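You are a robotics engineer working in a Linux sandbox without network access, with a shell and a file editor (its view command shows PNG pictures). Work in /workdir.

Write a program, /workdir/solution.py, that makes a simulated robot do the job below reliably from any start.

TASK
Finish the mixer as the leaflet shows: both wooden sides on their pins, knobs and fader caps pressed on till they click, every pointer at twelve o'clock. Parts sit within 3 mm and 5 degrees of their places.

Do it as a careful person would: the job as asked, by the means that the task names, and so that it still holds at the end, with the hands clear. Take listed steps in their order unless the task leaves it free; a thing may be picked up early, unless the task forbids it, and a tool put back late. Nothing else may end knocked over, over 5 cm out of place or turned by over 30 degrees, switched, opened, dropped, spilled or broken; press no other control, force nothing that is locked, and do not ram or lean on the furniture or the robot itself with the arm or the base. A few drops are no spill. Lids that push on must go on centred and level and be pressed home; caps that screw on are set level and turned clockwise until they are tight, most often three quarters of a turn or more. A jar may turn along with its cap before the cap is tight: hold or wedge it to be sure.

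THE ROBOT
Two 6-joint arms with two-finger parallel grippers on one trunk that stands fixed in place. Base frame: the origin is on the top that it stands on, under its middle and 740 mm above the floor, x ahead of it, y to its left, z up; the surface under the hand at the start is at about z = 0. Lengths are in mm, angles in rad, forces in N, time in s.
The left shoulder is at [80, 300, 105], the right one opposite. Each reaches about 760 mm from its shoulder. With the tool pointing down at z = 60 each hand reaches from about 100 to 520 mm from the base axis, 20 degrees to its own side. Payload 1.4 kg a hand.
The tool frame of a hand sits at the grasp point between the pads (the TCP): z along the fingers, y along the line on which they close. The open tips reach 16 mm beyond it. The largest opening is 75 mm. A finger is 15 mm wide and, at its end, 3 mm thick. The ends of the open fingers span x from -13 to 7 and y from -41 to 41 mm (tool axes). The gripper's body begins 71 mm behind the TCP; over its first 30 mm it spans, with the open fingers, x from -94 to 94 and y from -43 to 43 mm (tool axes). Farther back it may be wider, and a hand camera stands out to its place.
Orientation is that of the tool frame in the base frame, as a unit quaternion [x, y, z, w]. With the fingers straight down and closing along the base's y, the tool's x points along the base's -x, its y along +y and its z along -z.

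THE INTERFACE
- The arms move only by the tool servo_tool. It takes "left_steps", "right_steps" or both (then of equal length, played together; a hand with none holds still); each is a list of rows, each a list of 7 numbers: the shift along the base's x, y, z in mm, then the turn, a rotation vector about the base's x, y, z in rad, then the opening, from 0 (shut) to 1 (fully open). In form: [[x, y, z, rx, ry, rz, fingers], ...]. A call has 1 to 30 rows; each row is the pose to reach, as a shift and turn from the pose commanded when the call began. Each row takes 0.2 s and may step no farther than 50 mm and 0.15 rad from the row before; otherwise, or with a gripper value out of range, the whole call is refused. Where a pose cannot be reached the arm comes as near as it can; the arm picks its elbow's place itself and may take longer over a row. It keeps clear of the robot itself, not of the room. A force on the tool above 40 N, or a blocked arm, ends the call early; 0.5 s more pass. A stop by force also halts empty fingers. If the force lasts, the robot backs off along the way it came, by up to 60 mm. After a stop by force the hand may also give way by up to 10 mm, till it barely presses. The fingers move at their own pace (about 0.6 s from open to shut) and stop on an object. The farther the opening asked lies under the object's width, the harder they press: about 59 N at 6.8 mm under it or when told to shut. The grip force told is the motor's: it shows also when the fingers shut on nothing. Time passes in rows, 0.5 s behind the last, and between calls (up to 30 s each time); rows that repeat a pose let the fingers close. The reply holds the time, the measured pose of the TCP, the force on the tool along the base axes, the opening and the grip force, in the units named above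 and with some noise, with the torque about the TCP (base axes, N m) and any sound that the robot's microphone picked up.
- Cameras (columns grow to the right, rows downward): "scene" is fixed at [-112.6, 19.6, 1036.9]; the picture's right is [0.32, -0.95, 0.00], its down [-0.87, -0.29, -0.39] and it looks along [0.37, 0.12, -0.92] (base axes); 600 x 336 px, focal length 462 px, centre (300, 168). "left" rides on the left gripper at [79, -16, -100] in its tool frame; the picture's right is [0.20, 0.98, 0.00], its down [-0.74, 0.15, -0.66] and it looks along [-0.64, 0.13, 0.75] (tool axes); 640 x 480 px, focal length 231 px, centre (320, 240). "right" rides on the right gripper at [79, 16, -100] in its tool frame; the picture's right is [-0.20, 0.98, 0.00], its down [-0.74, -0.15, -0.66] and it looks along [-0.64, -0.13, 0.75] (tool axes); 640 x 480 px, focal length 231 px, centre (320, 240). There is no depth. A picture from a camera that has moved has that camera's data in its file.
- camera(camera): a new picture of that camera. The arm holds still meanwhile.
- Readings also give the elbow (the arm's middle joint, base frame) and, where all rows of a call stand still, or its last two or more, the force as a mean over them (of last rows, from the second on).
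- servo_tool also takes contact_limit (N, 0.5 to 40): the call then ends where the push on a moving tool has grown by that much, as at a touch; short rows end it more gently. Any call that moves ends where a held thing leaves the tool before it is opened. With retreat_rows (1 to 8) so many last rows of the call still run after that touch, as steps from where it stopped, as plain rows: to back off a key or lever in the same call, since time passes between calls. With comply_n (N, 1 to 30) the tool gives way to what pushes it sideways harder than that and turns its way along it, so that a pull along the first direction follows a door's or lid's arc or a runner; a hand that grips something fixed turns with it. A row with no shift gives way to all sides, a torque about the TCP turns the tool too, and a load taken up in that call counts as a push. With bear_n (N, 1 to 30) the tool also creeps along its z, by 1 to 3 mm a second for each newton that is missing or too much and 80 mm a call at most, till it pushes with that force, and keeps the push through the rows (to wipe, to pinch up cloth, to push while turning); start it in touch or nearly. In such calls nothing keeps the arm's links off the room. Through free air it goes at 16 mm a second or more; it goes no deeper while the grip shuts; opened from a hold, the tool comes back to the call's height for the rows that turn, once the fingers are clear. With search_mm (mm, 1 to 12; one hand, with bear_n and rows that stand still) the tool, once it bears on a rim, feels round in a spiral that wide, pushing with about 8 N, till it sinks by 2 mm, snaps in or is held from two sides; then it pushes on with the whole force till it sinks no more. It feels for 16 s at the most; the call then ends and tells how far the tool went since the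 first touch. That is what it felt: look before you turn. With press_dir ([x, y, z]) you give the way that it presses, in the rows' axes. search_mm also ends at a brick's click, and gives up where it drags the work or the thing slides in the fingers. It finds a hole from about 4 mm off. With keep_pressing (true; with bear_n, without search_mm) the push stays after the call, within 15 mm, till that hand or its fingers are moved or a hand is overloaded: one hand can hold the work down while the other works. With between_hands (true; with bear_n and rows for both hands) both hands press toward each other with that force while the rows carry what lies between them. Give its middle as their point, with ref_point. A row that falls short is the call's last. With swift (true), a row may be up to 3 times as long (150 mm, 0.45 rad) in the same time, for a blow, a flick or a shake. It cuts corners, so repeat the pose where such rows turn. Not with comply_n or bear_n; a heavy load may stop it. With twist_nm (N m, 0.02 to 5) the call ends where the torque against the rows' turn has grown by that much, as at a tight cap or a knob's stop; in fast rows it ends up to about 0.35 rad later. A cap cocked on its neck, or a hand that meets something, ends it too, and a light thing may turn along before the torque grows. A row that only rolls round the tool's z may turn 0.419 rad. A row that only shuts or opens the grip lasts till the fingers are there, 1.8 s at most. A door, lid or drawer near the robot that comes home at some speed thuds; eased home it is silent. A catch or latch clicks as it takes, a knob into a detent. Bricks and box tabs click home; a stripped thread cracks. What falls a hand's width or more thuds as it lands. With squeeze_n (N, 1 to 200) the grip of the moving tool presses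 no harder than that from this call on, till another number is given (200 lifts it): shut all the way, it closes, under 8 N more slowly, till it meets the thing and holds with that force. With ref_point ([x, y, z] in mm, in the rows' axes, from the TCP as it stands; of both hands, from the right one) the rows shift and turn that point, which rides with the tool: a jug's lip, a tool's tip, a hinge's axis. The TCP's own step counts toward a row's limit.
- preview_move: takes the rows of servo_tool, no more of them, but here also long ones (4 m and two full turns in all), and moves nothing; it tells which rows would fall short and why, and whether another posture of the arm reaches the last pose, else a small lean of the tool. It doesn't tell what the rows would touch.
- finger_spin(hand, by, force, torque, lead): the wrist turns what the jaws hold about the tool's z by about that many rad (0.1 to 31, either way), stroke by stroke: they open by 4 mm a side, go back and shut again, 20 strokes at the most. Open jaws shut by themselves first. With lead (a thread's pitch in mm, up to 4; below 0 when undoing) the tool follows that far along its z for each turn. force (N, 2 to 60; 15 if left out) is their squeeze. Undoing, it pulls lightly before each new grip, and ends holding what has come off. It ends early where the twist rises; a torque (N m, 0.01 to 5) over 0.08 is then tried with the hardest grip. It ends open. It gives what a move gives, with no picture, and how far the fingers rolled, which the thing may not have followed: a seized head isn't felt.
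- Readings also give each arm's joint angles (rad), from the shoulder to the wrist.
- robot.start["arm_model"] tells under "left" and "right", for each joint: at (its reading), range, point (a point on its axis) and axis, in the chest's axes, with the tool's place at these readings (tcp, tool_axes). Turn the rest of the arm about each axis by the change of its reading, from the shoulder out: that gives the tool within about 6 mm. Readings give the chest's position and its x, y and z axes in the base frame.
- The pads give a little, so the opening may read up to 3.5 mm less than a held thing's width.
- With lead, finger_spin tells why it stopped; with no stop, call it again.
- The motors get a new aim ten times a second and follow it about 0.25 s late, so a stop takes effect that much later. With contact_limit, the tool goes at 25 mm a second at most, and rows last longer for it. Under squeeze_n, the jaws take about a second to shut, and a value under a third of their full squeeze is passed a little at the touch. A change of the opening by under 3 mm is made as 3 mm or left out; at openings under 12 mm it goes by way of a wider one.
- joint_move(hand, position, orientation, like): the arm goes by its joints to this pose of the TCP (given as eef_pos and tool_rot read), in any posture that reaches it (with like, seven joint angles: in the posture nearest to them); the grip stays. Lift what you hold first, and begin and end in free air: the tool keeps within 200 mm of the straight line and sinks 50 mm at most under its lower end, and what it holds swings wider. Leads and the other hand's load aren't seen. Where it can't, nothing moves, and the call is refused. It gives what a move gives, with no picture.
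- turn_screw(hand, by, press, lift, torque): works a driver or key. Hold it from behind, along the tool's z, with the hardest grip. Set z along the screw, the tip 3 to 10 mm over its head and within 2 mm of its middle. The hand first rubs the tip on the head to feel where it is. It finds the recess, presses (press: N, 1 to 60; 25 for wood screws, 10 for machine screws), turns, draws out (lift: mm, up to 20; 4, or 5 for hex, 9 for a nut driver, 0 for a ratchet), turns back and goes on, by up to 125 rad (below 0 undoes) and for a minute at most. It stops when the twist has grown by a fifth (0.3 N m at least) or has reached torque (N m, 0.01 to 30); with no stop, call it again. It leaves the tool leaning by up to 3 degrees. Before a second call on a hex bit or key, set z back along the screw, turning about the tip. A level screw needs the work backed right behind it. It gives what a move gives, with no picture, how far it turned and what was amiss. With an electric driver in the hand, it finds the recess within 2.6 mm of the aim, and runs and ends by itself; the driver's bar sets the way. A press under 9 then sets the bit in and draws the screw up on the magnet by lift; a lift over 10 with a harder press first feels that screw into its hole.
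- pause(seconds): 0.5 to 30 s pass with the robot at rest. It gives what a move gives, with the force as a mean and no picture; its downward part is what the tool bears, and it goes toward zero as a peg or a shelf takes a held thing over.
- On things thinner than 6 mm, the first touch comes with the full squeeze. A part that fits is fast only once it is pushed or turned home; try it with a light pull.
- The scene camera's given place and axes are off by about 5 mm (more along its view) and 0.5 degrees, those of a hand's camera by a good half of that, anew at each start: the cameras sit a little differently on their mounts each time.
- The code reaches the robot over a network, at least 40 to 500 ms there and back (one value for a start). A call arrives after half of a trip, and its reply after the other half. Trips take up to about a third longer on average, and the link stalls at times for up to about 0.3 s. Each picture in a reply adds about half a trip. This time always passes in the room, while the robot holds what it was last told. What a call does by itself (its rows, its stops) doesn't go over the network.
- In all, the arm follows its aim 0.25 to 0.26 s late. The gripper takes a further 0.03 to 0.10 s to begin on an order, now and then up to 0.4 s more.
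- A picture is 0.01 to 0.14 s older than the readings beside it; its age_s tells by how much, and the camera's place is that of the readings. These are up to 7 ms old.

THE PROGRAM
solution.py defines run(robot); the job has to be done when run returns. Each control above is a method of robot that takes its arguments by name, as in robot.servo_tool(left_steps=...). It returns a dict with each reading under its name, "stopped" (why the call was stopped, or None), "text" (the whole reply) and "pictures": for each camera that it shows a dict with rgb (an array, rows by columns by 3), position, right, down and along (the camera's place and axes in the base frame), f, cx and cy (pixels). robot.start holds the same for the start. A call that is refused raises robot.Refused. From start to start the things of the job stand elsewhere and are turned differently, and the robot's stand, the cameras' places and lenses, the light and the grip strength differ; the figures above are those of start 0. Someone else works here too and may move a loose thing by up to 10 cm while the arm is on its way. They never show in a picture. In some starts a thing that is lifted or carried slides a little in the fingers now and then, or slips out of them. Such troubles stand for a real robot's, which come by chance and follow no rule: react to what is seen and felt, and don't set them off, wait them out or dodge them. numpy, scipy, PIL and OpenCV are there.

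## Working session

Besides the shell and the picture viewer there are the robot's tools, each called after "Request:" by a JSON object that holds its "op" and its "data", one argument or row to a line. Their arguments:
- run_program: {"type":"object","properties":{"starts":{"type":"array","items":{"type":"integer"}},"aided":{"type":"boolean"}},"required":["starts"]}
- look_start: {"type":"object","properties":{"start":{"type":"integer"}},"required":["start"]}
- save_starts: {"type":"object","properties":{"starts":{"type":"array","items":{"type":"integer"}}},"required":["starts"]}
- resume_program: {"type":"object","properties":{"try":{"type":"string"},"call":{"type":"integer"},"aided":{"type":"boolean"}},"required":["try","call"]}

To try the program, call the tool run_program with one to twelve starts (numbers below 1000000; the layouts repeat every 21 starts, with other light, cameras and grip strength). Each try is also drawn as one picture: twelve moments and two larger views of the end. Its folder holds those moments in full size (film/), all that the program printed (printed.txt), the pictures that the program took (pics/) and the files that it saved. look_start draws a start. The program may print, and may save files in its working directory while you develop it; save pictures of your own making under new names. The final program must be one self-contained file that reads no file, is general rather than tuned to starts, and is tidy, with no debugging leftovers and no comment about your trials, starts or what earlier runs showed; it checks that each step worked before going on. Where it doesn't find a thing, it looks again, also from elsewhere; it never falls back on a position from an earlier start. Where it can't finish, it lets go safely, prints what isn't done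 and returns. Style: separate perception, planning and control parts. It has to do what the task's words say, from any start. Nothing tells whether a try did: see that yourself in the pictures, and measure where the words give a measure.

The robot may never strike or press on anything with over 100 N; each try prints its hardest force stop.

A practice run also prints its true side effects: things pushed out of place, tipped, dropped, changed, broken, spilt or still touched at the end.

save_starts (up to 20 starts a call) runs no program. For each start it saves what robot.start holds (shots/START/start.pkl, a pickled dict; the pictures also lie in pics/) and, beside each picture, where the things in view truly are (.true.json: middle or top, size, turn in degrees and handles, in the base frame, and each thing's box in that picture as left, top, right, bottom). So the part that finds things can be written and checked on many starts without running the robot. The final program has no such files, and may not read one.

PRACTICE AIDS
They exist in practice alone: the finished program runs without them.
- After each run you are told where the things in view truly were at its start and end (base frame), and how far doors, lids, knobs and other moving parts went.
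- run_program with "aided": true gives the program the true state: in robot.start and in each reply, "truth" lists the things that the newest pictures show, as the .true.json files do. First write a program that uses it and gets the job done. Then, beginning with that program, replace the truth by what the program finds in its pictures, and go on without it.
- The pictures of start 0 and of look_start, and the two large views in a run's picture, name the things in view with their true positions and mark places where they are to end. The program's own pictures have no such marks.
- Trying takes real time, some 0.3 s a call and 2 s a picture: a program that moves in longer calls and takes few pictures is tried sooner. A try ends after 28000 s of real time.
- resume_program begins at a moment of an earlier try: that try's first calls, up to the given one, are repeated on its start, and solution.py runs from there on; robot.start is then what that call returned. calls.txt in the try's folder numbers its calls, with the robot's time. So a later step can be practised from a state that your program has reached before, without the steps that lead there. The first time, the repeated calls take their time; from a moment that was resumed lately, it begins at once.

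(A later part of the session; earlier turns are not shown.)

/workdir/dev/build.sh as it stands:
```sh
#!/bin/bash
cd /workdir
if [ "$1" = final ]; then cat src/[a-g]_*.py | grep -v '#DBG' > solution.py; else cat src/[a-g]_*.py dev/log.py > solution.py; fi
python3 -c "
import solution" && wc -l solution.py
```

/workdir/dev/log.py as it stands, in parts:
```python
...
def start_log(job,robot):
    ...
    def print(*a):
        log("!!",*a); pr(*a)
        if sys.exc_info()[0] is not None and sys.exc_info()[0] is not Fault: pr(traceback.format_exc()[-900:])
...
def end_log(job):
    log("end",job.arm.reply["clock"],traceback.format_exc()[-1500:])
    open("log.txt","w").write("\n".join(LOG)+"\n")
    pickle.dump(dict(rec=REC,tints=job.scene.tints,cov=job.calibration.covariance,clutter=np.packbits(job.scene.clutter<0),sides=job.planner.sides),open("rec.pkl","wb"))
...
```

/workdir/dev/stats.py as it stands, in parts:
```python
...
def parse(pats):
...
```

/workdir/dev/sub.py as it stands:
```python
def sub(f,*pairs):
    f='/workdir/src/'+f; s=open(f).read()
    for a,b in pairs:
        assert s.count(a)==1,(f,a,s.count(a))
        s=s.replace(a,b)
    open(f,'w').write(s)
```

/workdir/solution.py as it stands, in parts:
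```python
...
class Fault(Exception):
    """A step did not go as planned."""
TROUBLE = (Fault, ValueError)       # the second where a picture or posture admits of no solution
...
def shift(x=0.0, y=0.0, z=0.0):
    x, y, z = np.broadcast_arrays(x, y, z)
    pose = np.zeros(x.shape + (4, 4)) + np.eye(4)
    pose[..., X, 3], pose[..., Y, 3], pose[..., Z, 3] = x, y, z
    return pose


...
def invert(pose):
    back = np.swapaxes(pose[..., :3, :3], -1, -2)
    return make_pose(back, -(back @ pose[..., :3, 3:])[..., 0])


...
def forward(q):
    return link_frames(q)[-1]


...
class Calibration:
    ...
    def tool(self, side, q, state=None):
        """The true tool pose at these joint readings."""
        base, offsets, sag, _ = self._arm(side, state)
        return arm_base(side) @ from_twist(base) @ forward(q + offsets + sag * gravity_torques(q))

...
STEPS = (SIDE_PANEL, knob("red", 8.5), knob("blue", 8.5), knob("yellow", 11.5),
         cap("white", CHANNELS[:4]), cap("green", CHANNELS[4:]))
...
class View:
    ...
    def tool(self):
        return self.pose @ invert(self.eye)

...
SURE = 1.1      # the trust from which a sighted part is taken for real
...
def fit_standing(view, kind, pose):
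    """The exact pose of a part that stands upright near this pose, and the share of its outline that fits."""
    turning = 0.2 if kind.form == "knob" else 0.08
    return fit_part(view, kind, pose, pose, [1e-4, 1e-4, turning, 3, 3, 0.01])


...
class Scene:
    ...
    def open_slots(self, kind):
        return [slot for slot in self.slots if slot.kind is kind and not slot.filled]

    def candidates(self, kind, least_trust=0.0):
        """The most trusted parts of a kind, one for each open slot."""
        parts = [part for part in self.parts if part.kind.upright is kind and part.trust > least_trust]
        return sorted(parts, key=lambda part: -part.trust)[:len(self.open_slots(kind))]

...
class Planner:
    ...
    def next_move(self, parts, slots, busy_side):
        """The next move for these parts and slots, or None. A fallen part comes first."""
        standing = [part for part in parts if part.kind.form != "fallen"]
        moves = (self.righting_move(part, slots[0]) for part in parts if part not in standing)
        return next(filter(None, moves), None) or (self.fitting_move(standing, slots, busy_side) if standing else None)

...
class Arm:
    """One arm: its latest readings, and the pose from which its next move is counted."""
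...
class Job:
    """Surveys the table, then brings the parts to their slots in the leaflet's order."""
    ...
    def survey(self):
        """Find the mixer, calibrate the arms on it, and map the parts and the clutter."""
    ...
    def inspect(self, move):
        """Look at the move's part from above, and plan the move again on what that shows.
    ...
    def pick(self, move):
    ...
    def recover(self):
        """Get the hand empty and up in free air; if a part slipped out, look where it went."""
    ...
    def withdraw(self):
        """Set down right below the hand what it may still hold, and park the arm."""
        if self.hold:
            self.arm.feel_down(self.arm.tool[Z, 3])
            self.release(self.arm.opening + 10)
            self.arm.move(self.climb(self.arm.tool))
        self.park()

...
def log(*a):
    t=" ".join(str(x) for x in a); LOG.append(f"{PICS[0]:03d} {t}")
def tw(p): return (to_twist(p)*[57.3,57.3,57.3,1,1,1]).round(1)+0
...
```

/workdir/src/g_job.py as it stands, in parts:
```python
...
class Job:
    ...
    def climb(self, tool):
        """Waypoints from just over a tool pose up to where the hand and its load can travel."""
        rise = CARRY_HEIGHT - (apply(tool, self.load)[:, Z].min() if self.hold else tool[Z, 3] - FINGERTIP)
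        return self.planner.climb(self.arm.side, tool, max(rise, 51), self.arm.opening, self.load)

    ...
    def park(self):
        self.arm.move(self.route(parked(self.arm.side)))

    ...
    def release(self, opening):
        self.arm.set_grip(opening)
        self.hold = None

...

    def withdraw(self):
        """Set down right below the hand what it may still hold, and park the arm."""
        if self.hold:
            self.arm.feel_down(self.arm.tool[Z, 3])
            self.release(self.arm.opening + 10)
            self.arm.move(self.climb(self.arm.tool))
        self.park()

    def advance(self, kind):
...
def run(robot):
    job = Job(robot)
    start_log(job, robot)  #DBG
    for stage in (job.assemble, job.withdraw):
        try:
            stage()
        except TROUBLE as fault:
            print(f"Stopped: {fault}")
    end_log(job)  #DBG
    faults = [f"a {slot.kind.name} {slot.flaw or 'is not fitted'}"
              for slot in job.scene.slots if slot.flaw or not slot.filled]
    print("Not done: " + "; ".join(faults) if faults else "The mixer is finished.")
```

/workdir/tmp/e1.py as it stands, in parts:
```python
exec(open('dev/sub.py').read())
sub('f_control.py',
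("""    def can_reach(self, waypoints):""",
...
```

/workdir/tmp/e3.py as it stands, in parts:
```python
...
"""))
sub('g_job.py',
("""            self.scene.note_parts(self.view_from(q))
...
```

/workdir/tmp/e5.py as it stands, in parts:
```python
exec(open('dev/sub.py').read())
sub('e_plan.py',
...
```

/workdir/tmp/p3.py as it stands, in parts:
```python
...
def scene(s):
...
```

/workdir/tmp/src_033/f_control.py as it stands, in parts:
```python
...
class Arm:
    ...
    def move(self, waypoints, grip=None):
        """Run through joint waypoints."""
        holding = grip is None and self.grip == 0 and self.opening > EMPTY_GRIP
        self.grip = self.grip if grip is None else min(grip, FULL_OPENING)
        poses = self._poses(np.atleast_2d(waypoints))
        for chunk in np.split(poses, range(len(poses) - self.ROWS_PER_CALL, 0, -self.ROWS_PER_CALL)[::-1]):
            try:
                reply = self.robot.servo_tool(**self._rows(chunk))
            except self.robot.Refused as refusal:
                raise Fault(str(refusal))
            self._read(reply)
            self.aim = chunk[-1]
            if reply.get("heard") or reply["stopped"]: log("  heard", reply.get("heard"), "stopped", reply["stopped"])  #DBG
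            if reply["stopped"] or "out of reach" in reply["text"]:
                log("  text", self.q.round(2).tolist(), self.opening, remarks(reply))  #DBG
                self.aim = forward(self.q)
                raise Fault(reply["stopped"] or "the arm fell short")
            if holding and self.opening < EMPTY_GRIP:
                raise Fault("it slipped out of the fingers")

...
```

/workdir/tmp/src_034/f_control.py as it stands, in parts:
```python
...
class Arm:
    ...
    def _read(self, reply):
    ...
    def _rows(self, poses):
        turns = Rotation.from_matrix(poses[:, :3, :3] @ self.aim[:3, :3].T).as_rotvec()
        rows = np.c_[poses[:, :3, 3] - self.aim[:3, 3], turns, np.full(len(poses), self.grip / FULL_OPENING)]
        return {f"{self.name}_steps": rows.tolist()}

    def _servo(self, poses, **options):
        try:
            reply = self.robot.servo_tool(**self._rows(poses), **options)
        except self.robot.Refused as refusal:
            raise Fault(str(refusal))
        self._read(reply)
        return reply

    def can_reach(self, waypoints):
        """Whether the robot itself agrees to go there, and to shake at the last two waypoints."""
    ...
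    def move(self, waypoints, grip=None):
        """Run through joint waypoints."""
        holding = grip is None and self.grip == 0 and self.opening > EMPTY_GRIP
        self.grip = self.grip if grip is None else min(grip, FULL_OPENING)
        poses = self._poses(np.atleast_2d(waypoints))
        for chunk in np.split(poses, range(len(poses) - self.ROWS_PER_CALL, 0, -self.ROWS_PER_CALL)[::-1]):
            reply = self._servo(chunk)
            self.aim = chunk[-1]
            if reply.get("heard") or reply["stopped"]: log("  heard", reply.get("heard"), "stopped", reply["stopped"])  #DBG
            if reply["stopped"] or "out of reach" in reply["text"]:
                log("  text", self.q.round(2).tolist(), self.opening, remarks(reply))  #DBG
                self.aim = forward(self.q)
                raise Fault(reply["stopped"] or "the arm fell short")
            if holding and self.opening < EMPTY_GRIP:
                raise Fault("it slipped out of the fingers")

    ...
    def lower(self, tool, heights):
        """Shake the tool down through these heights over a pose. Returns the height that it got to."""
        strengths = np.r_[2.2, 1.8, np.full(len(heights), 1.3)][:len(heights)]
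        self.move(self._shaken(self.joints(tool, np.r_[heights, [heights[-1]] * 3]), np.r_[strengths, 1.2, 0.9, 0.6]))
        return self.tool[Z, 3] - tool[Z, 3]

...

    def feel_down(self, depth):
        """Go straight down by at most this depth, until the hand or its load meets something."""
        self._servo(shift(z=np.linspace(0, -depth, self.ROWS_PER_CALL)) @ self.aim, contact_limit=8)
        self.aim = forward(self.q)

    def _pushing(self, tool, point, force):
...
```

View /workdir/tmp/a.png

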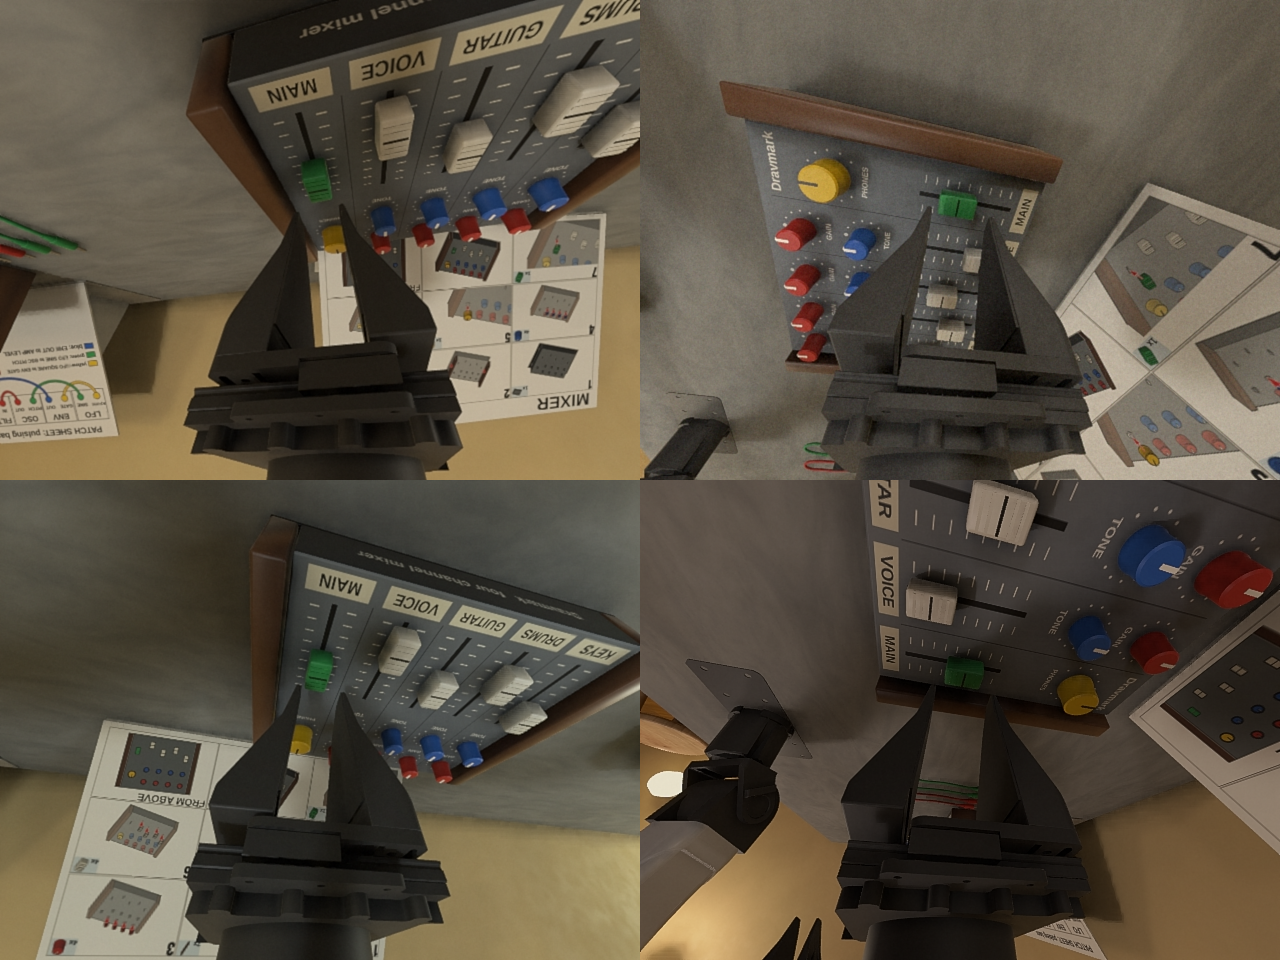

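```bash
cd /workdir && cat > dev/exp3.py <<'EOF'


def run(robot):
    job = Job(robot)
    start_log(job, robot)
    job.survey()
    for kind in (STEPS[1], STEPS[0]):
        for _ in range(4):
            try:
                parts = job.scene.candidates(kind, SURE)
                move = job.inspect(job.planner.next_move(parts, job.scene.open_slots(kind), job.arm.side))
                if move:
                    job.pick(move)
                    break
            except TROUBLE as fault:
                print("x", fault); job.recover()
        print(kind.name, "held at", job.arm.tool[:3, 3].round(), job.arm.opening)
        fd = Arm.feel_down
        def f(self, depth):
            fd(self, depth); print("  felt down to", self.tool[:3, 3].round(), self.reply["stopped"])
        Arm.feel_down = f
        try:
            job.withdraw()
        except TROUBLE as fault:
            print("withdraw failed", fault)
        Arm.feel_down = fd
    end_log(job)
EOF
cat src/[a-g]_*.py dev/log.py dev/exp3.py > solution.py
```

```text
(no output)
```

Request:
{"op": "run_program", "data": {
  "starts": [1,2,3,4],
  "aided": true
}}

```text
start 1: the program ran to its end; ended at 388 s after 146 calls; force stops 0; side effects: none; picture: runs/038_start1/film.png
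truly, at the start (base frame, mm): mixer middle [327.0, 20.0, 31.0], turned -90.0 degrees; walnut side panel middle [252.0, 171.0, 27.0], turned -91.0 degrees; walnut side panel middle [518.0, -253.0, 27.0], turned 94.0 degrees; red mixer knob middle [150.0, 98.0, 9.0], turned 51.0 degrees; red mixer knob middle [338.0, -246.0, 9.0], turned -104.0 degrees; red mixer knob middle [135.0, 31.0, 9.0], turned 161.0 degrees; blue mixer knob middle [372.0, 300.0, 9.0], turned 54.0 degrees; blue mixer knob middle [327.0, -135.0, 9.0], turned 154.0 degrees; blue mixer knob middle [190.0, -235.0, 9.0], turned -96.0 degrees; blue mixer knob middle [369.0, 213.0, 9.0], turned -164.0 degrees; yellow mixer knob middle [274.0, -149.0, 9.0], turned -30.0 degrees; white fader cap middle [294.0, 364.0, 7.0], turned 12.0 degrees; white fader cap middle [420.0, -172.0, 7.0], turned -5.0 degrees; white fader cap middle [282.0, 216.0, 7.0], turned -5.0 degrees; white fader cap middle [460.0, -134.0, 7.0], turned 29.0 degrees; green fader cap middle [280.0, 263.0, 7.0], turned 12.0 degrees
truly, at the end (base frame, mm): mixer middle [327.0, 20.0, 31.0], turned -90.0 degrees; walnut side panel middle [224.0, 214.0, 8.0], turned 94.0 degrees; walnut side panel middle [516.0, -252.0, 27.0], turned 93.0 degrees; red mixer knob middle [150.0, 98.0, 9.0], turned 51.0 degrees; red mixer knob middle [340.0, -246.0, 9.0], turned -104.0 degrees; red mixer knob middle [245.0, 348.0, 9.0], turned -1.0 degrees; red mixer knob middle [135.0, 31.0, 9.0], turned 161.0 degrees; blue mixer knob middle [372.0, 300.0, 9.0], turned 54.0 degrees; blue mixer knob middle [327.0, -135.0, 9.0], turned 154.0 degrees; blue mixer knob middle [190.0, -235.0, 9.0], turned -96.0 degrees; blue mixer knob middle [369.0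, 213.0, 9.0], turned -164.0 degrees; yellow mixer knob middle [274.0, -149.0, 9.0], turned -30.0 degrees; white fader cap middle [278.0, 389.0, 7.0], turned 43.0 degrees; white fader cap middle [420.0, -172.0, 7.0], turned -5.0 degrees; white fader cap middle [343.0, 381.0, 7.0], turned -65.0 degrees; white fader cap middle [460.0, -134.0, 7.0], turned 29.0 degrees
red knob held at [ 322. -253.  116.] 16.1
  felt down to [ 321. -253.   16.] stopped in row 22 (right hand): the force on the tool changed by as much as was asked; the commanded pose now lies on the row's line, as far along as the tool got
x stopped in row 3 (left hand): the held thing left the tool; the commanded pose is now the measured one
x it is not where it was seen
walnut side held at [ 425. -268.  160.] 15.4
  felt down to [ 435. -268.   69.] stopped in row 17 (right hand): the force on the tool changed by as much as was asked; the commanded pose now lies on the row's line, as far along as the tool got

start 2: the program ran to its end; ended at 344 s after 131 calls; force stops 0; side effects: none; picture: runs/038_start2/film.png
truly, at the start (base frame, mm): mixer middle [321.0, -134.0, 31.0], turned -89.0 degrees; walnut side panel middle [321.0, 39.0, 27.0], turned -98.0 degrees; walnut side panel middle [325.0, -283.0, 27.0], turned -89.0 degrees; red mixer knob middle [99.0, 1.0, 9.0], turned 57.0 degrees; red mixer knob middle [420.0, -395.0, 9.0], turned -104.0 degrees; red mixer knob middle [318.0, 233.0, 9.0], turned -152.0 degrees; red mixer knob middle [179.0, -189.0, 9.0], turned 85.0 degrees; blue mixer knob middle [336.0, 181.0, 9.0], turned 98.0 degrees; blue mixer knob middle [342.0, -323.0, 9.0], turned -46.0 degrees; blue mixer knob middle [434.0, 127.0, 9.0], turned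 -122.0 degrees; yellow mixer knob middle [265.0, -340.0, 9.0], turned -30.0 degrees; white fader cap middle [300.0, 142.0, 7.0], turned 74.0 degrees; white fader cap middle [310.0, -433.0, 7.0], turned 20.0 degrees; white fader cap middle [166.0, 20.0, 7.0], turned -77.0 degrees; white fader cap middle [424.0, -336.0, 7.0], turned 29.0 degrees; green fader cap middle [453.0, 9.0, 7.0], turned 163.0 degrees
truly, at the end (base frame, mm): mixer middle [321.0, -134.0, 31.0], turned -89.0 degrees; walnut side panel middle [328.0, 74.0, 8.0], turned 152.0 degrees; walnut side panel middle [325.0, -283.0, 27.0], turned -89.0 degrees; red mixer knob middle [99.0, 4.0, 9.0], turned 57.0 degrees; red mixer knob middle [420.0, -395.0, 9.0], turned -104.0 degrees; red mixer knob middle [318.0, 233.0, 9.0], turned -152.0 degrees; red mixer knob middle [179.0, -189.0, 9.0], turned 85.0 degrees; blue mixer knob middle [336.0, 181.0, 9.0], turned 98.0 degrees; blue mixer knob middle [342.0, -323.0, 9.0], turned -46.0 degrees; blue mixer knob middle [193.0, -413.0, 9.0], turned 108.0 degrees; blue mixer knob middle [434.0, 127.0, 9.0], turned -122.0 degrees; yellow mixer knob middle [265.0, -340.0, 9.0], turned -30.0 degrees; white fader cap middle [300.0, 142.0, 7.0], turned 74.0 degrees; white fader cap middle [310.0, -433.0, 7.0], turned 20.0 degrees; white fader cap middle [166.0, 20.0, 7.0], turned -77.0 degrees; white fader cap middle [424.0, -336.0, 7.0], turned 29.0 degrees
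red knob held at [ 98.  -1. 115.] 15.8
  felt down to [99.  4. 16.] stopped in row 22 (right hand): the force on the tool changed by as much as was asked; the commanded pose now lies on the row's line, as far along as the tool got
walnut side held at [295.  46. 156.] 15.3
  felt down to [296.  47. 154.] stopped in row 3 (right hand): the force on the tool changed by as much as was asked; the commanded pose now lies on the row's line, as far along as the tool got

start 3: the program ran to its end; ended at 380 s after 137 calls; force stops 0; side effects: none; picture: runs/038_start3/film.png
truly, at the start (base frame, mm): mixer middle [256.0, 265.0, 31.0], turned -93.0 degrees; walnut side panel middle [408.0, 624.0, 27.0], turned 93.0 degrees; walnut side panel middle [183.0, 15.0, 27.0], turned 13.0 degrees; red mixer knob middle [317.0, 466.0, 9.0], turned -151.0 degrees; red mixer knob middle [391.0, 24.0, 9.0], turned -118.0 degrees; red mixer knob middle [307.0, 507.0, 9.0], turned -64.0 degrees; red mixer knob middle [239.0, 59.0, 9.0], turned 152.0 degrees; blue mixer knob middle [406.0, 557.0, 9.0], turned -139.0 degrees; blue mixer knob middle [381.0, 85.0, 9.0], turned -67.0 degrees; blue mixer knob middle [225.0, -109.0, 9.0], turned 180.0 degrees; blue mixer knob middle [478.0, 526.0, 9.0], turned -11.0 degrees; yellow mixer knob middle [297.0, 61.0, 9.0], turned -66.0 degrees; white fader cap middle [99.0, 550.0, 7.0], turned 67.0 degrees; white fader cap middle [346.0, -29.0, 7.0], turned 134.0 degrees; white fader cap middle [250.0, 526.0, 7.0], turned -91.0 degrees; white fader cap middle [448.0, 264.0, 7.0], turned -69.0 degrees
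truly, at the end (base frame, mm): mixer middle [256.0, 265.0, 31.0], turned -93.0 degrees; walnut side panel middle [408.0, 624.0, 27.0], turned 93.0 degrees; walnut side panel middle [183.0, 16.0, 27.0], turned 13.0 degrees; red mixer knob middle [317.0, 466.0, 9.0], turned -151.0 degrees; red mixer knob middle [395.0, 23.0, 9.0], turned -120.0 degrees; red mixer knob middle [307.0, 507.0, 9.0], turned -64.0 degrees; red mixer knob middle [239.0, 59.0, 9.0], turned 152.0 degrees; blue mixer knob middle [406.0, 557.0, 9.0], turned -139.0 degrees; blue mixer knob middle [381.0, 85.0, 9.0], turned -67.0 degrees; blue mixer knob middle [225.0, -109.0, 9.0], turned 180.0 degrees; blue mixer knob middle [478.0, 526.0, 9.0], turned -11.0 degrees; yellow mixer knob middle [297.0, 61.0, 9.0], turned -66.0 degrees; white fader cap middle [99.0, 550.0, 7.0], turned 67.0 degrees; white fader cap middle [346.0, -29.0, 7.0], turned 134.0 degrees; white fader cap middle [448.0, 264.0, 7.0], turned -69.0 degrees; green fader cap middle [263.0, 446.0, 7.0], turned -110.0 degrees
red knob held at [386.  24. 115.] 16.0
  felt down to [387.  23. 112.] stopped in row 3 (left hand): the force on the tool changed by as much as was asked; the commanded pose now lies on the row's line, as far along as the tool got
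walnut side held at [174.  39. 160.] 15.3
  felt down to [174.  39.  58.] stopped in row 17 (left hand): the force on the tool changed by as much as was asked; the commanded pose now lies on the row's line, as far along as the tool got

start 4: the program ran to its end; ended at 371 s after 136 calls; force stops 0; side effects: none; picture: runs/038_start4/film.png
truly, at the start (base frame, mm): mixer middle [279.0, 365.0, 31.0], turned -1.0 degrees; walnut side panel middle [101.0, 569.0, 27.0], turned -4.0 degrees; walnut side panel middle [435.0, 64.0, 27.0], turned 100.0 degrees; red mixer knob middle [209.0, 621.0, 9.0], turned -142.0 degrees; red mixer knob middle [219.0, 116.0, 9.0], turned -114.0 degrees; red mixer knob middle [331.0, 703.0, 9.0], turned 172.0 degrees; red mixer knob middle [124.0, 131.0, 9.0], turned 119.0 degrees; blue mixer knob middle [231.0, 510.0, 9.0], turned -91.0 degrees; blue mixer knob middle [473.0, 163.0, 9.0], turned 163.0 degrees; blue mixer knob middle [252.0, 1.0, 9.0], turned 100.0 degrees; blue mixer knob middle [345.0, 630.0, 9.0], turned -78.0 degrees; white fader cap middle [153.0, 534.0, 7.0], turned -99.0 degrees; white fader cap middle [380.0, 131.0, 7.0], turned -92.0 degrees; white fader cap middle [272.0, 515.0, 7.0], turned -99.0 degrees; white fader cap middle [434.0, 201.0, 7.0], turned -170.0 degrees; green fader cap middle [391.0, 565.0, 7.0], turned 95.0 degrees
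truly, at the end (base frame, mm): mixer middle [279.0, 365.0, 31.0], turned -1.0 degrees; walnut side panel middle [100.0, 566.0, 27.0], turned -4.0 degrees; walnut side panel middle [435.0, 64.0, 27.0], turned 100.0 degrees; red mixer knob middle [209.0, 621.0, 9.0], turned -142.0 degrees; red mixer knob middle [331.0, 703.0, 9.0], turned 172.0 degrees; red mixer knob middle [124.0, 131.0, 9.0], turned 119.0 degrees; blue mixer knob middle [231.0, 510.0, 9.0], turned -91.0 degrees; blue mixer knob middle [473.0, 163.0, 9.0], turned 163.0 degrees; blue mixer knob middle [345.0, 630.0, 9.0], turned -78.0 degrees; yellow mixer knob middle [288.0, 108.0, 9.0], turned -106.0 degrees; white fader cap middle [153.0, 534.0, 7.0], turned -99.0 degrees; white fader cap middle [380.0, 131.0, 7.0], turned -92.0 degrees; white fader cap middle [272.0, 515.0, 7.0], turned -99.0 degrees; green fader cap middle [391.0, 565.0, 7.0], turned 95.0 degrees; modular synthesiser middle [419.0, -370.0, 72.0], turned -90.0 degrees; band t-shirt middle [317.0, 863.0, 30.0], its own corners (two of the hem, then the upper outer ends) [[211.0, 904.0, 3.0], [310.0, 796.0, 1.0], [320.0, 822.0, 1.0], [282.0, 944.0, 1.0]], the middle of its top edge [396.0, 850.0, 4.0], 19% lying open
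red knob held at [210. 116. 116.] 16.1
  felt down to [211. 115.  16.] stopped in row 22 (left hand): the force on the tool changed by as much as was asked; the commanded pose now lies on the row's line, as far along as the tool got
walnut side held at [ 82. 545. 156.] 15.2
  felt down to [ 83. 543.  57.] stopped in row 17 (left hand): the force on the tool changed by as much as was asked; the commanded pose now lies on the row's line, as far along as the tool got
```

```bash
cd /workdir && cat > tmp/e6.py <<'EOF'
exec(open('dev/sub.py').read())
sub('f_control.py',
("""    def feel_down(self, depth):
        \"\"\"Go straight down by at most this depth, until the hand or its load meets something.\"\"\"
        self._servo(shift(z=np.linspace(0, -depth, self.ROWS_PER_CALL)) @ self.aim, contact_limit=8)
        self.aim = forward(self.q)
""",
"""    def feel_down(self):
        \"\"\"Go straight down, a little at a time, until the hand or its load rests on something.\"\"\"
        tool = self.tool
        for height in np.arange(-6, -tool[Z, 3], -6):
            if self.lower(tool, [height + 3, height]) > height + 4:
                return
"""),
("""    def _servo(self, poses, **options):
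        try:
            reply = self.robot.servo_tool(**self._rows(poses), **options)
        except self.robot.Refused as refusal:
            raise Fault(str(refusal))
        self._read(reply)
        return reply

""",""),
("""            reply = self._servo(chunk)
""",
"""            try:
                reply = self.robot.servo_tool(**self._rows(chunk))
            except self.robot.Refused as refusal:
                raise Fault(str(refusal))
            self._read(reply)
"""))
sub('g_job.py',
("""    def withdraw(self):
        \"\"\"Set down right below the hand what it may still hold, and park the arm.\"\"\"
        if self.hold:
            self.arm.feel_down(self.arm.tool[Z, 3])
            self.release(self.arm.opening + 10)
            self.arm.move(self.climb(self.arm.tool))
        self.park()
""",
"""    def let_go(self):
        \"\"\"Set down right below the hand what it may still hold.\"\"\"
        if self.hold:
            self.arm.feel_down()
            self.release(self.arm.opening + 10)
            self.arm.move(self.climb(self.arm.tool))
"""),
("(job.assemble, job.withdraw)","(job.assemble, job.let_go, job.park)"))
EOF
python3 tmp/e6.py; sed -i 's/def f(self, depth):/def f(self):/; s/fd(self, depth);/fd(self);/; s/job.withdraw()/job.let_go(); job.park()/; s/self.reply\["stopped"\])/self.reply[self.name+"_wrist_force"])/' dev/exp3.py; cat src/[a-g]_*.py dev/log.py dev/exp3.py > solution.py; python3 -c "import solution"
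```

```text
(no output)
```

Request:
{"op": "run_program", "data": {
  "starts": [2,3,4,6],
  "aided": true
}}

```text
start 2: the program ran to its end; ended at 401 s after 164 calls; force stops 0; side effects: none; picture: runs/039_start2/film.png
truly, at the start (base frame, mm): mixer middle [321.0, -134.0, 31.0], turned -89.0 degrees; walnut side panel middle [321.0, 39.0, 27.0], turned -98.0 degrees; walnut side panel middle [325.0, -283.0, 27.0], turned -89.0 degrees; red mixer knob middle [99.0, 1.0, 9.0], turned 57.0 degrees; red mixer knob middle [420.0, -395.0, 9.0], turned -104.0 degrees; red mixer knob middle [318.0, 233.0, 9.0], turned -152.0 degrees; red mixer knob middle [179.0, -189.0, 9.0], turned 85.0 degrees; blue mixer knob middle [336.0, 181.0, 9.0], turned 98.0 degrees; blue mixer knob middle [342.0, -323.0, 9.0], turned -46.0 degrees; blue mixer knob middle [434.0, 127.0, 9.0], turned -122.0 degrees; yellow mixer knob middle [265.0, -340.0, 9.0], turned -30.0 degrees; white fader cap middle [300.0, 142.0, 7.0], turned 74.0 degrees; white fader cap middle [310.0, -433.0, 7.0], turned 20.0 degrees; white fader cap middle [166.0, 20.0, 7.0], turned -77.0 degrees; white fader cap middle [424.0, -336.0, 7.0], turned 29.0 degrees; green fader cap middle [453.0, 9.0, 7.0], turned 163.0 degrees
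truly, at the end (base frame, mm): mixer middle [321.0, -134.0, 31.0], turned -89.0 degrees; walnut side panel middle [321.0, 42.0, 27.0], turned -99.0 degrees; walnut side panel middle [325.0, -283.0, 27.0], turned -89.0 degrees; red mixer knob middle [99.0, -2.0, 9.0], turned 57.0 degrees; red mixer knob middle [420.0, -395.0, 9.0], turned -104.0 degrees; red mixer knob middle [318.0, 233.0, 9.0], turned -152.0 degrees; red mixer knob middle [179.0, -189.0, 9.0], turned 85.0 degrees; blue mixer knob middle [336.0, 181.0, 9.0], turned 98.0 degrees; blue mixer knob middle [342.0, -323.0, 9.0], turned -46.0 degrees; blue mixer knob middle [193.0, -413.0, 9.0], turned 108.0 degrees; blue mixer knob middle [434.0, 127.0, 9.0], turned -122.0 degrees; yellow mixer knob middle [265.0, -340.0, 9.0], turned -30.0 degrees; white fader cap middle [300.0, 142.0, 7.0], turned 74.0 degrees; white fader cap middle [310.0, -433.0, 7.0], turned 20.0 degrees; white fader cap middle [166.0, 20.0, 7.0], turned -77.0 degrees; white fader cap middle [424.0, -336.0, 7.0], turned 29.0 degrees
red knob held at [ 99.  -1. 115.] 15.8
  felt down to [98. -2. 15.] [1.6, 1.1, 5.6]
walnut side held at [295.  43. 160.] 15.1
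  felt down to [295.  42.  63.] [-1.6, -2.1, 0.1]

start 3: the program ran to its end; ended at 440 s after 170 calls; force stops 0; side effects: none; picture: runs/039_start3/film.png
truly, at the start (base frame, mm): mixer middle [256.0, 265.0, 31.0], turned -93.0 degrees; walnut side panel middle [408.0, 624.0, 27.0], turned 93.0 degrees; walnut side panel middle [183.0, 15.0, 27.0], turned 13.0 degrees; red mixer knob middle [317.0, 466.0, 9.0], turned -151.0 degrees; red mixer knob middle [391.0, 24.0, 9.0], turned -118.0 degrees; red mixer knob middle [307.0, 507.0, 9.0], turned -64.0 degrees; red mixer knob middle [239.0, 59.0, 9.0], turned 152.0 degrees; blue mixer knob middle [406.0, 557.0, 9.0], turned -139.0 degrees; blue mixer knob middle [381.0, 85.0, 9.0], turned -67.0 degrees; blue mixer knob middle [225.0, -109.0, 9.0], turned 180.0 degrees; blue mixer knob middle [478.0, 526.0, 9.0], turned -11.0 degrees; yellow mixer knob middle [297.0, 61.0, 9.0], turned -66.0 degrees; white fader cap middle [99.0, 550.0, 7.0], turned 67.0 degrees; white fader cap middle [346.0, -29.0, 7.0], turned 134.0 degrees; white fader cap middle [250.0, 526.0, 7.0], turned -91.0 degrees; white fader cap middle [448.0, 264.0, 7.0], turned -69.0 degrees
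truly, at the end (base frame, mm): mixer middle [256.0, 265.0, 31.0], turned -93.0 degrees; walnut side panel middle [408.0, 624.0, 27.0], turned 93.0 degrees; walnut side panel middle [183.0, 16.0, 27.0], turned 12.0 degrees; red mixer knob middle [317.0, 466.0, 9.0], turned -151.0 degrees; red mixer knob middle [391.0, 24.0, 9.0], turned -118.0 degrees; red mixer knob middle [307.0, 509.0, 9.0], turned -64.0 degrees; red mixer knob middle [239.0, 59.0, 9.0], turned 152.0 degrees; blue mixer knob middle [406.0, 557.0, 9.0], turned -139.0 degrees; blue mixer knob middle [381.0, 85.0, 9.0], turned -67.0 degrees; blue mixer knob middle [225.0, -109.0, 9.0], turned 180.0 degrees; blue mixer knob middle [478.0, 526.0, 9.0], turned -11.0 degrees; yellow mixer knob middle [297.0, 61.0, 9.0], turned -66.0 degrees; white fader cap middle [99.0, 550.0, 7.0], turned 67.0 degrees; white fader cap middle [346.0, -29.0, 7.0], turned 134.0 degrees; white fader cap middle [448.0, 264.0, 7.0], turned -69.0 degrees; green fader cap middle [263.0, 446.0, 7.0], turned -110.0 degrees
red knob held at [299. 508. 116.] 16.2
  felt down to [299. 509.  15.] [0.5, 0.2, 3.7]
walnut side held at [175.  40. 158.] 15.3
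  felt down to [174.  39.  57.] [0.4, -0.6, 4.7]

start 4: the program ran to its end; ended at 423 s after 169 calls; force stops 0; side effects: none; picture: runs/039_start4/film.png
truly, at the start (base frame, mm): mixer middle [279.0, 365.0, 31.0], turned -1.0 degrees; walnut side panel middle [101.0, 569.0, 27.0], turned -4.0 degrees; walnut side panel middle [435.0, 64.0, 27.0], turned 100.0 degrees; red mixer knob middle [209.0, 621.0, 9.0], turned -142.0 degrees; red mixer knob middle [219.0, 116.0, 9.0], turned -114.0 degrees; red mixer knob middle [331.0, 703.0, 9.0], turned 172.0 degrees; red mixer knob middle [124.0, 131.0, 9.0], turned 119.0 degrees; blue mixer knob middle [231.0, 510.0, 9.0], turned -91.0 degrees; blue mixer knob middle [473.0, 163.0, 9.0], turned 163.0 degrees; blue mixer knob middle [252.0, 1.0, 9.0], turned 100.0 degrees; blue mixer knob middle [345.0, 630.0, 9.0], turned -78.0 degrees; white fader cap middle [153.0, 534.0, 7.0], turned -99.0 degrees; white fader cap middle [380.0, 131.0, 7.0], turned -92.0 degrees; white fader cap middle [272.0, 515.0, 7.0], turned -99.0 degrees; white fader cap middle [434.0, 201.0, 7.0], turned -170.0 degrees; green fader cap middle [391.0, 565.0, 7.0], turned 95.0 degrees
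truly, at the end (base frame, mm): mixer middle [279.0, 365.0, 31.0], turned -1.0 degrees; walnut side panel middle [101.0, 570.0, 27.0], turned -4.0 degrees; walnut side panel middle [435.0, 64.0, 27.0], turned 100.0 degrees; red mixer knob middle [209.0, 621.0, 9.0], turned -142.0 degrees; red mixer knob middle [331.0, 703.0, 9.0], turned 172.0 degrees; red mixer knob middle [124.0, 131.0, 9.0], turned 119.0 degrees; blue mixer knob middle [231.0, 510.0, 9.0], turned -91.0 degrees; blue mixer knob middle [473.0, 163.0, 9.0], turned 163.0 degrees; blue mixer knob middle [345.0, 630.0, 9.0], turned -78.0 degrees; yellow mixer knob middle [288.0, 108.0, 9.0], turned -106.0 degrees; white fader cap middle [153.0, 534.0, 7.0], turned -99.0 degrees; white fader cap middle [272.0, 515.0, 7.0], turned -99.0 degrees; green fader cap middle [391.0, 565.0, 7.0], turned 95.0 degrees; modular synthesiser middle [419.0, -370.0, 72.0], turned -90.0 degrees; band t-shirt middle [317.0, 863.0, 30.0], its own corners (two of the hem, then the upper outer ends) [[211.0, 904.0, 3.0], [310.0, 796.0, 1.0], [320.0, 822.0, 1.0], [282.0, 944.0, 1.0]], the middle of its top edge [396.0, 850.0, 4.0], 19% lying open
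red knob held at [210. 115. 116.] 16.1
  felt down to [210. 114.  16.] [-0.4, 0.0, 5.8]
walnut side held at [ 84. 543. 157.] 15.2
  felt down to [ 84. 545.  57.] [0.0, 0.1, 4.8]

start 6: the program ran to its end; ended at 451 s after 167 calls; force stops 0; side effects: none; picture: runs/039_start6/film.png
truly, at the start (base frame, mm): mixer middle [288.0, -211.0, 31.0], turned 176.0 degrees; walnut side panel middle [194.0, -60.0, 27.0], turned 80.0 degrees; walnut side panel middle [286.0, -347.0, 27.0], turned -86.0 degrees; red mixer knob middle [215.0, 36.0, 9.0], turned -87.0 degrees; red mixer knob middle [361.0, -582.0, 9.0], turned -1.0 degrees; red mixer knob middle [399.0, 92.0, 9.0], turned -95.0 degrees; red mixer knob middle [246.0, -394.0, 9.0], turned -167.0 degrees; blue mixer knob middle [282.0, 57.0, 9.0], turned -169.0 degrees; blue mixer knob middle [288.0, -448.0, 9.0], turned -68.0 degrees; blue mixer knob middle [121.0, -491.0, 9.0], turned 65.0 degrees; blue mixer knob middle [348.0, -61.0, 9.0], turned 32.0 degrees; yellow mixer knob middle [348.0, -495.0, 9.0], turned 80.0 degrees; white fader cap middle [231.0, 80.0, 7.0], turned -80.0 degrees; white fader cap middle [398.0, -496.0, 7.0], turned -5.0 degrees; white fader cap middle [393.0, -38.0, 7.0], turned -108.0 degrees; green fader cap middle [368.0, 7.0, 7.0], turned 120.0 degrees
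truly, at the end (base frame, mm): mixer middle [288.0, -211.0, 31.0], turned 176.0 degrees; walnut side panel middle [191.0, -62.0, 27.0], turned 80.0 degrees; walnut side panel middle [286.0, -347.0, 27.0], turned -86.0 degrees; red mixer knob middle [361.0, -582.0, 9.0], turned -1.0 degrees; red mixer knob middle [399.0, 92.0, 9.0], turned -95.0 degrees; red mixer knob middle [246.0, -394.0, 9.0], turned -167.0 degrees; blue mixer knob middle [121.0, -491.0, 9.0], turned 65.0 degrees; blue mixer knob middle [348.0, -61.0, 9.0], turned 32.0 degrees; yellow mixer knob middle [348.0, -495.0, 9.0], turned 80.0 degrees; white fader cap middle [231.0, 80.0, 7.0], turned -80.0 degrees; white fader cap middle [398.0, -496.0, 7.0], turned -5.0 degrees; white fader cap middle [393.0, -38.0, 7.0], turned -108.0 degrees; white fader cap middle [499.0, -490.0, 7.0], turned -141.0 degrees; green fader cap middle [368.0, 7.0, 7.0], turned 120.0 degrees; green patch lead middle [293.0, -650.0, 2.0]; red patch lead middle [293.0, -726.0, 2.0]
red knob held at [213.  37. 110.] 15.9
  felt down to [213.  37.  16.] [0.0, -1.4, 1.9]
walnut side held at [166. -55. 156.] 15.2
  felt down to [165. -56.  56.] [-0.4, -1.2, 6.2]
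```

```bash
cd /workdir && sed -i 's/if self.lower(tool, \[height + 3, height\]) > height + 4:/if self.lower(tool, [height + 3, height]) > height + 6:/' src/f_control.py && dev/build.sh final && cp -r src tmp/src_040 && awk 'length>120{print FNR": "length}' solution.py; grep -n "DBG\|\blog(\|\btw(\|describe\|open(\|pickle\|truth\|remarks\|\.reply" solution.py | grep -v "np.log"; python3 - <<'EOF'
import ast,re,collections
src=open('/workdir/solution.py').read(); t=ast.parse(src)
words=collections.Counter(re.findall(r'[A-Za-z_]\w*',src))
for n in ast.walk(t):
    if isinstance(n,(ast.FunctionDef,ast.ClassDef)) and words[n.name]<2 and not n.name.startswith('__'): print('unused def',n.name)
    if isinstance(n,ast.FunctionDef):
        st={x.id for x in ast.walk(n) if isinstance(x,ast.Name) and isinstance(x.ctx,ast.Store)}|{a.arg for a in n.args.args}
        ld={x.id for x in ast.walk(n) if isinstance(x,ast.Name) and isinstance(x.ctx,ast.Load)}
        u=st-ld-{'_','self'}
        if u: print(n.name,'unused',u)
for n in t.body:
    if isinstance(n,ast.Assign):
        for x in ast.walk(n):
            if isinstance(x,ast.Name) and isinstance(x.ctx,ast.Store) and words[x.id]<2: print('unused const',x.id)
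    if isinstance(n,(ast.Import,ast.ImportFrom)):
        for a in n.names:
            if words[a.asname or a.name]<2: print('unused import',a.name)
import symtable,builtins,sys
sys.path.insert(0,'/workdir'); import solution
def walk(s):
    for y in s.get_symbols():
        if y.is_global() and y.is_referenced() and not hasattr(solution,y.get_name()) and not hasattr(builtins,y.get_name()): print('undefined',y.get_name(),s.get_name())
    for c in s.get_children(): walk(c)
walk(symtable.symtable(src,'s','exec'))
EOF
tail -105 solution.py
```

```text
2065 solution.py
check unused {'share'}
undefined x top
undefined kind top
undefined shape top
        face = self.read_face(view)
        self.face_views.append((view, invert(view.pose) @ face))
        self.scene.note_parts(view)
        home = face @ place @ shift(z=move.kind.seat)
        pose, share = fit_standing(view, move.kind, home)
        if abs(yaw_of(invert(home) @ pose)) > MOST_ASKEW:
            move.slot.flaw = "looks askew"

    def fit(self, move):
        """Put the held part on its slot, push it home and check it."""
        arm, slot, kind = self.arm, move.slot, move.kind
        place = shift(slot.x, slot.y) @ turn(Z, move.flip)
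        if not self.hold.measure(arm.look()):
            raise Fault("it was not seen in the fingers")
        if kind.form == "knob" and abs(self.hold.twist) > rad(2):
            raise Fault("it turned in the fingers")
        arm.move(self.route(self.climb(self.calibration.face() @ place @ shift(z=kind.seat) @ move.grasp)[-1]))
        arm.clicked = False
        seated = self.engage(place)
        if kind is SIDE_PANEL:
            self.slide_home(seated)
        else:
            self.click_home(seated)
        self.check(move, place, seated)
        arm.move(self.climb(seated)[1:])

    # ---- The leaflet's steps ----

    def recover(self):
        """Get the hand empty and up in free air; if a part slipped out, look where it went."""
        arm, lost = self.arm, False
        for attempt in range(4):
            if self.hold and arm.opening < EMPTY_GRIP:
                self.scene.missing, self.hold, lost = self.hold.kind.upright, None, True
                self.scene.suspect(arm.tool, STRAY, 3)
            try:
                if arm.tool[Z, 3] < 110:
                    arm.move(self.route(tucked(arm.q)) if attempt % 2 else self.climb(arm.tool))
                if self.hold:
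                    self.put_down(self.planner.place_to_rest(self.hold.move))
                if lost:
                    self.scene.note_parts(self.view_from(arm.q))
                return
            except TROUBLE as fault:
                print(f"While backing off: {fault}")
        if self.hold:
            raise Fault("no free place was found for the part in the hand")

    def let_go(self):
        """Set down right below the hand what it may still hold."""
        if self.hold:
            self.arm.feel_down()
            self.release(self.arm.opening + 10)
            self.arm.move(self.climb(self.arm.tool))

    def advance(self, kind):
        """Bring one part of a kind to its slot, or nearer to it."""
        if kind.form == "cap":
            self.find_levers()
        parts = self.scene.candidates(kind, SURE) or self.look_around(kind)
        if not parts:
            raise Fault("none was found")
        move = self.planner.next_move(parts, self.scene.open_slots(kind), self.arm.side)
        if move is None:
            for part in parts:
                part.misses += 1
            raise Fault("none can be reached")
        if move := self.inspect(move):
            self.pick(move)
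            if move.place is None:
                self.fit(move)
            else:
                self.put_down(move.place)

    def complete(self, kind):
        """Fill the slots of one kind of part."""
        self.views_left = 48
        for part in self.scene.parts:
            part.misses = 0
        for _ in range(4 * len(kind.places) + 12):
            if not self.scene.open_slots(kind):
                return
            try:
                self.advance(kind)
            except TROUBLE as fault:
                print(f"{kind.name}: {fault}")
                self.recover()

    def assemble(self):
        """Go through the steps, and once more for any part that was hidden or hemmed in by later ones."""
        self.survey()
        for kind in 2 * STEPS:
            self.complete(kind)


def run(robot):
    job = Job(robot)
    for stage in (job.assemble, job.let_go, job.park):
        try:
            stage()
        except TROUBLE as fault:
            print(f"Stopped: {fault}")
    faults = [f"a {slot.kind.name} {slot.flaw or 'is not fitted'}"
              for slot in job.scene.slots if slot.flaw or not slot.filled]
    print("Not done: " + "; ".join(faults) if faults else "The mixer is finished.")
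```

```bash
cd /workdir && cat > tmp/e7.py <<'EOF'
exec(open('dev/sub.py').read())
sub('g_job.py',
("""        pose, share = fit_standing(view, move.kind, home)
        log("  check", round(share, 2), tw(invert(home) @ pose))  #DBG
""",
"""        pose, _ = fit_standing(view, move.kind, home)
        log("  check", round(_, 2), tw(invert(home) @ pose))  #DBG
"""),
("""        self.survey()
        for kind in 2 * STEPS:
""",
"""        try:
            self.survey()
        except TROUBLE as fault:
            print(f"Looking again: {fault}")
            self.survey()
        for kind in 2 * STEPS:
"""))
EOF
python3 tmp/e7.py; dev/build.sh final; rm -rf tmp/src_040; cp -r src tmp/src_040; cp solution.py tmp/final_040.py; md5sum solution.py
```

```text
2069 solution.py
f3a4d8d2f7b8e0d46ef4861cd17c4c1d  solution.py
```

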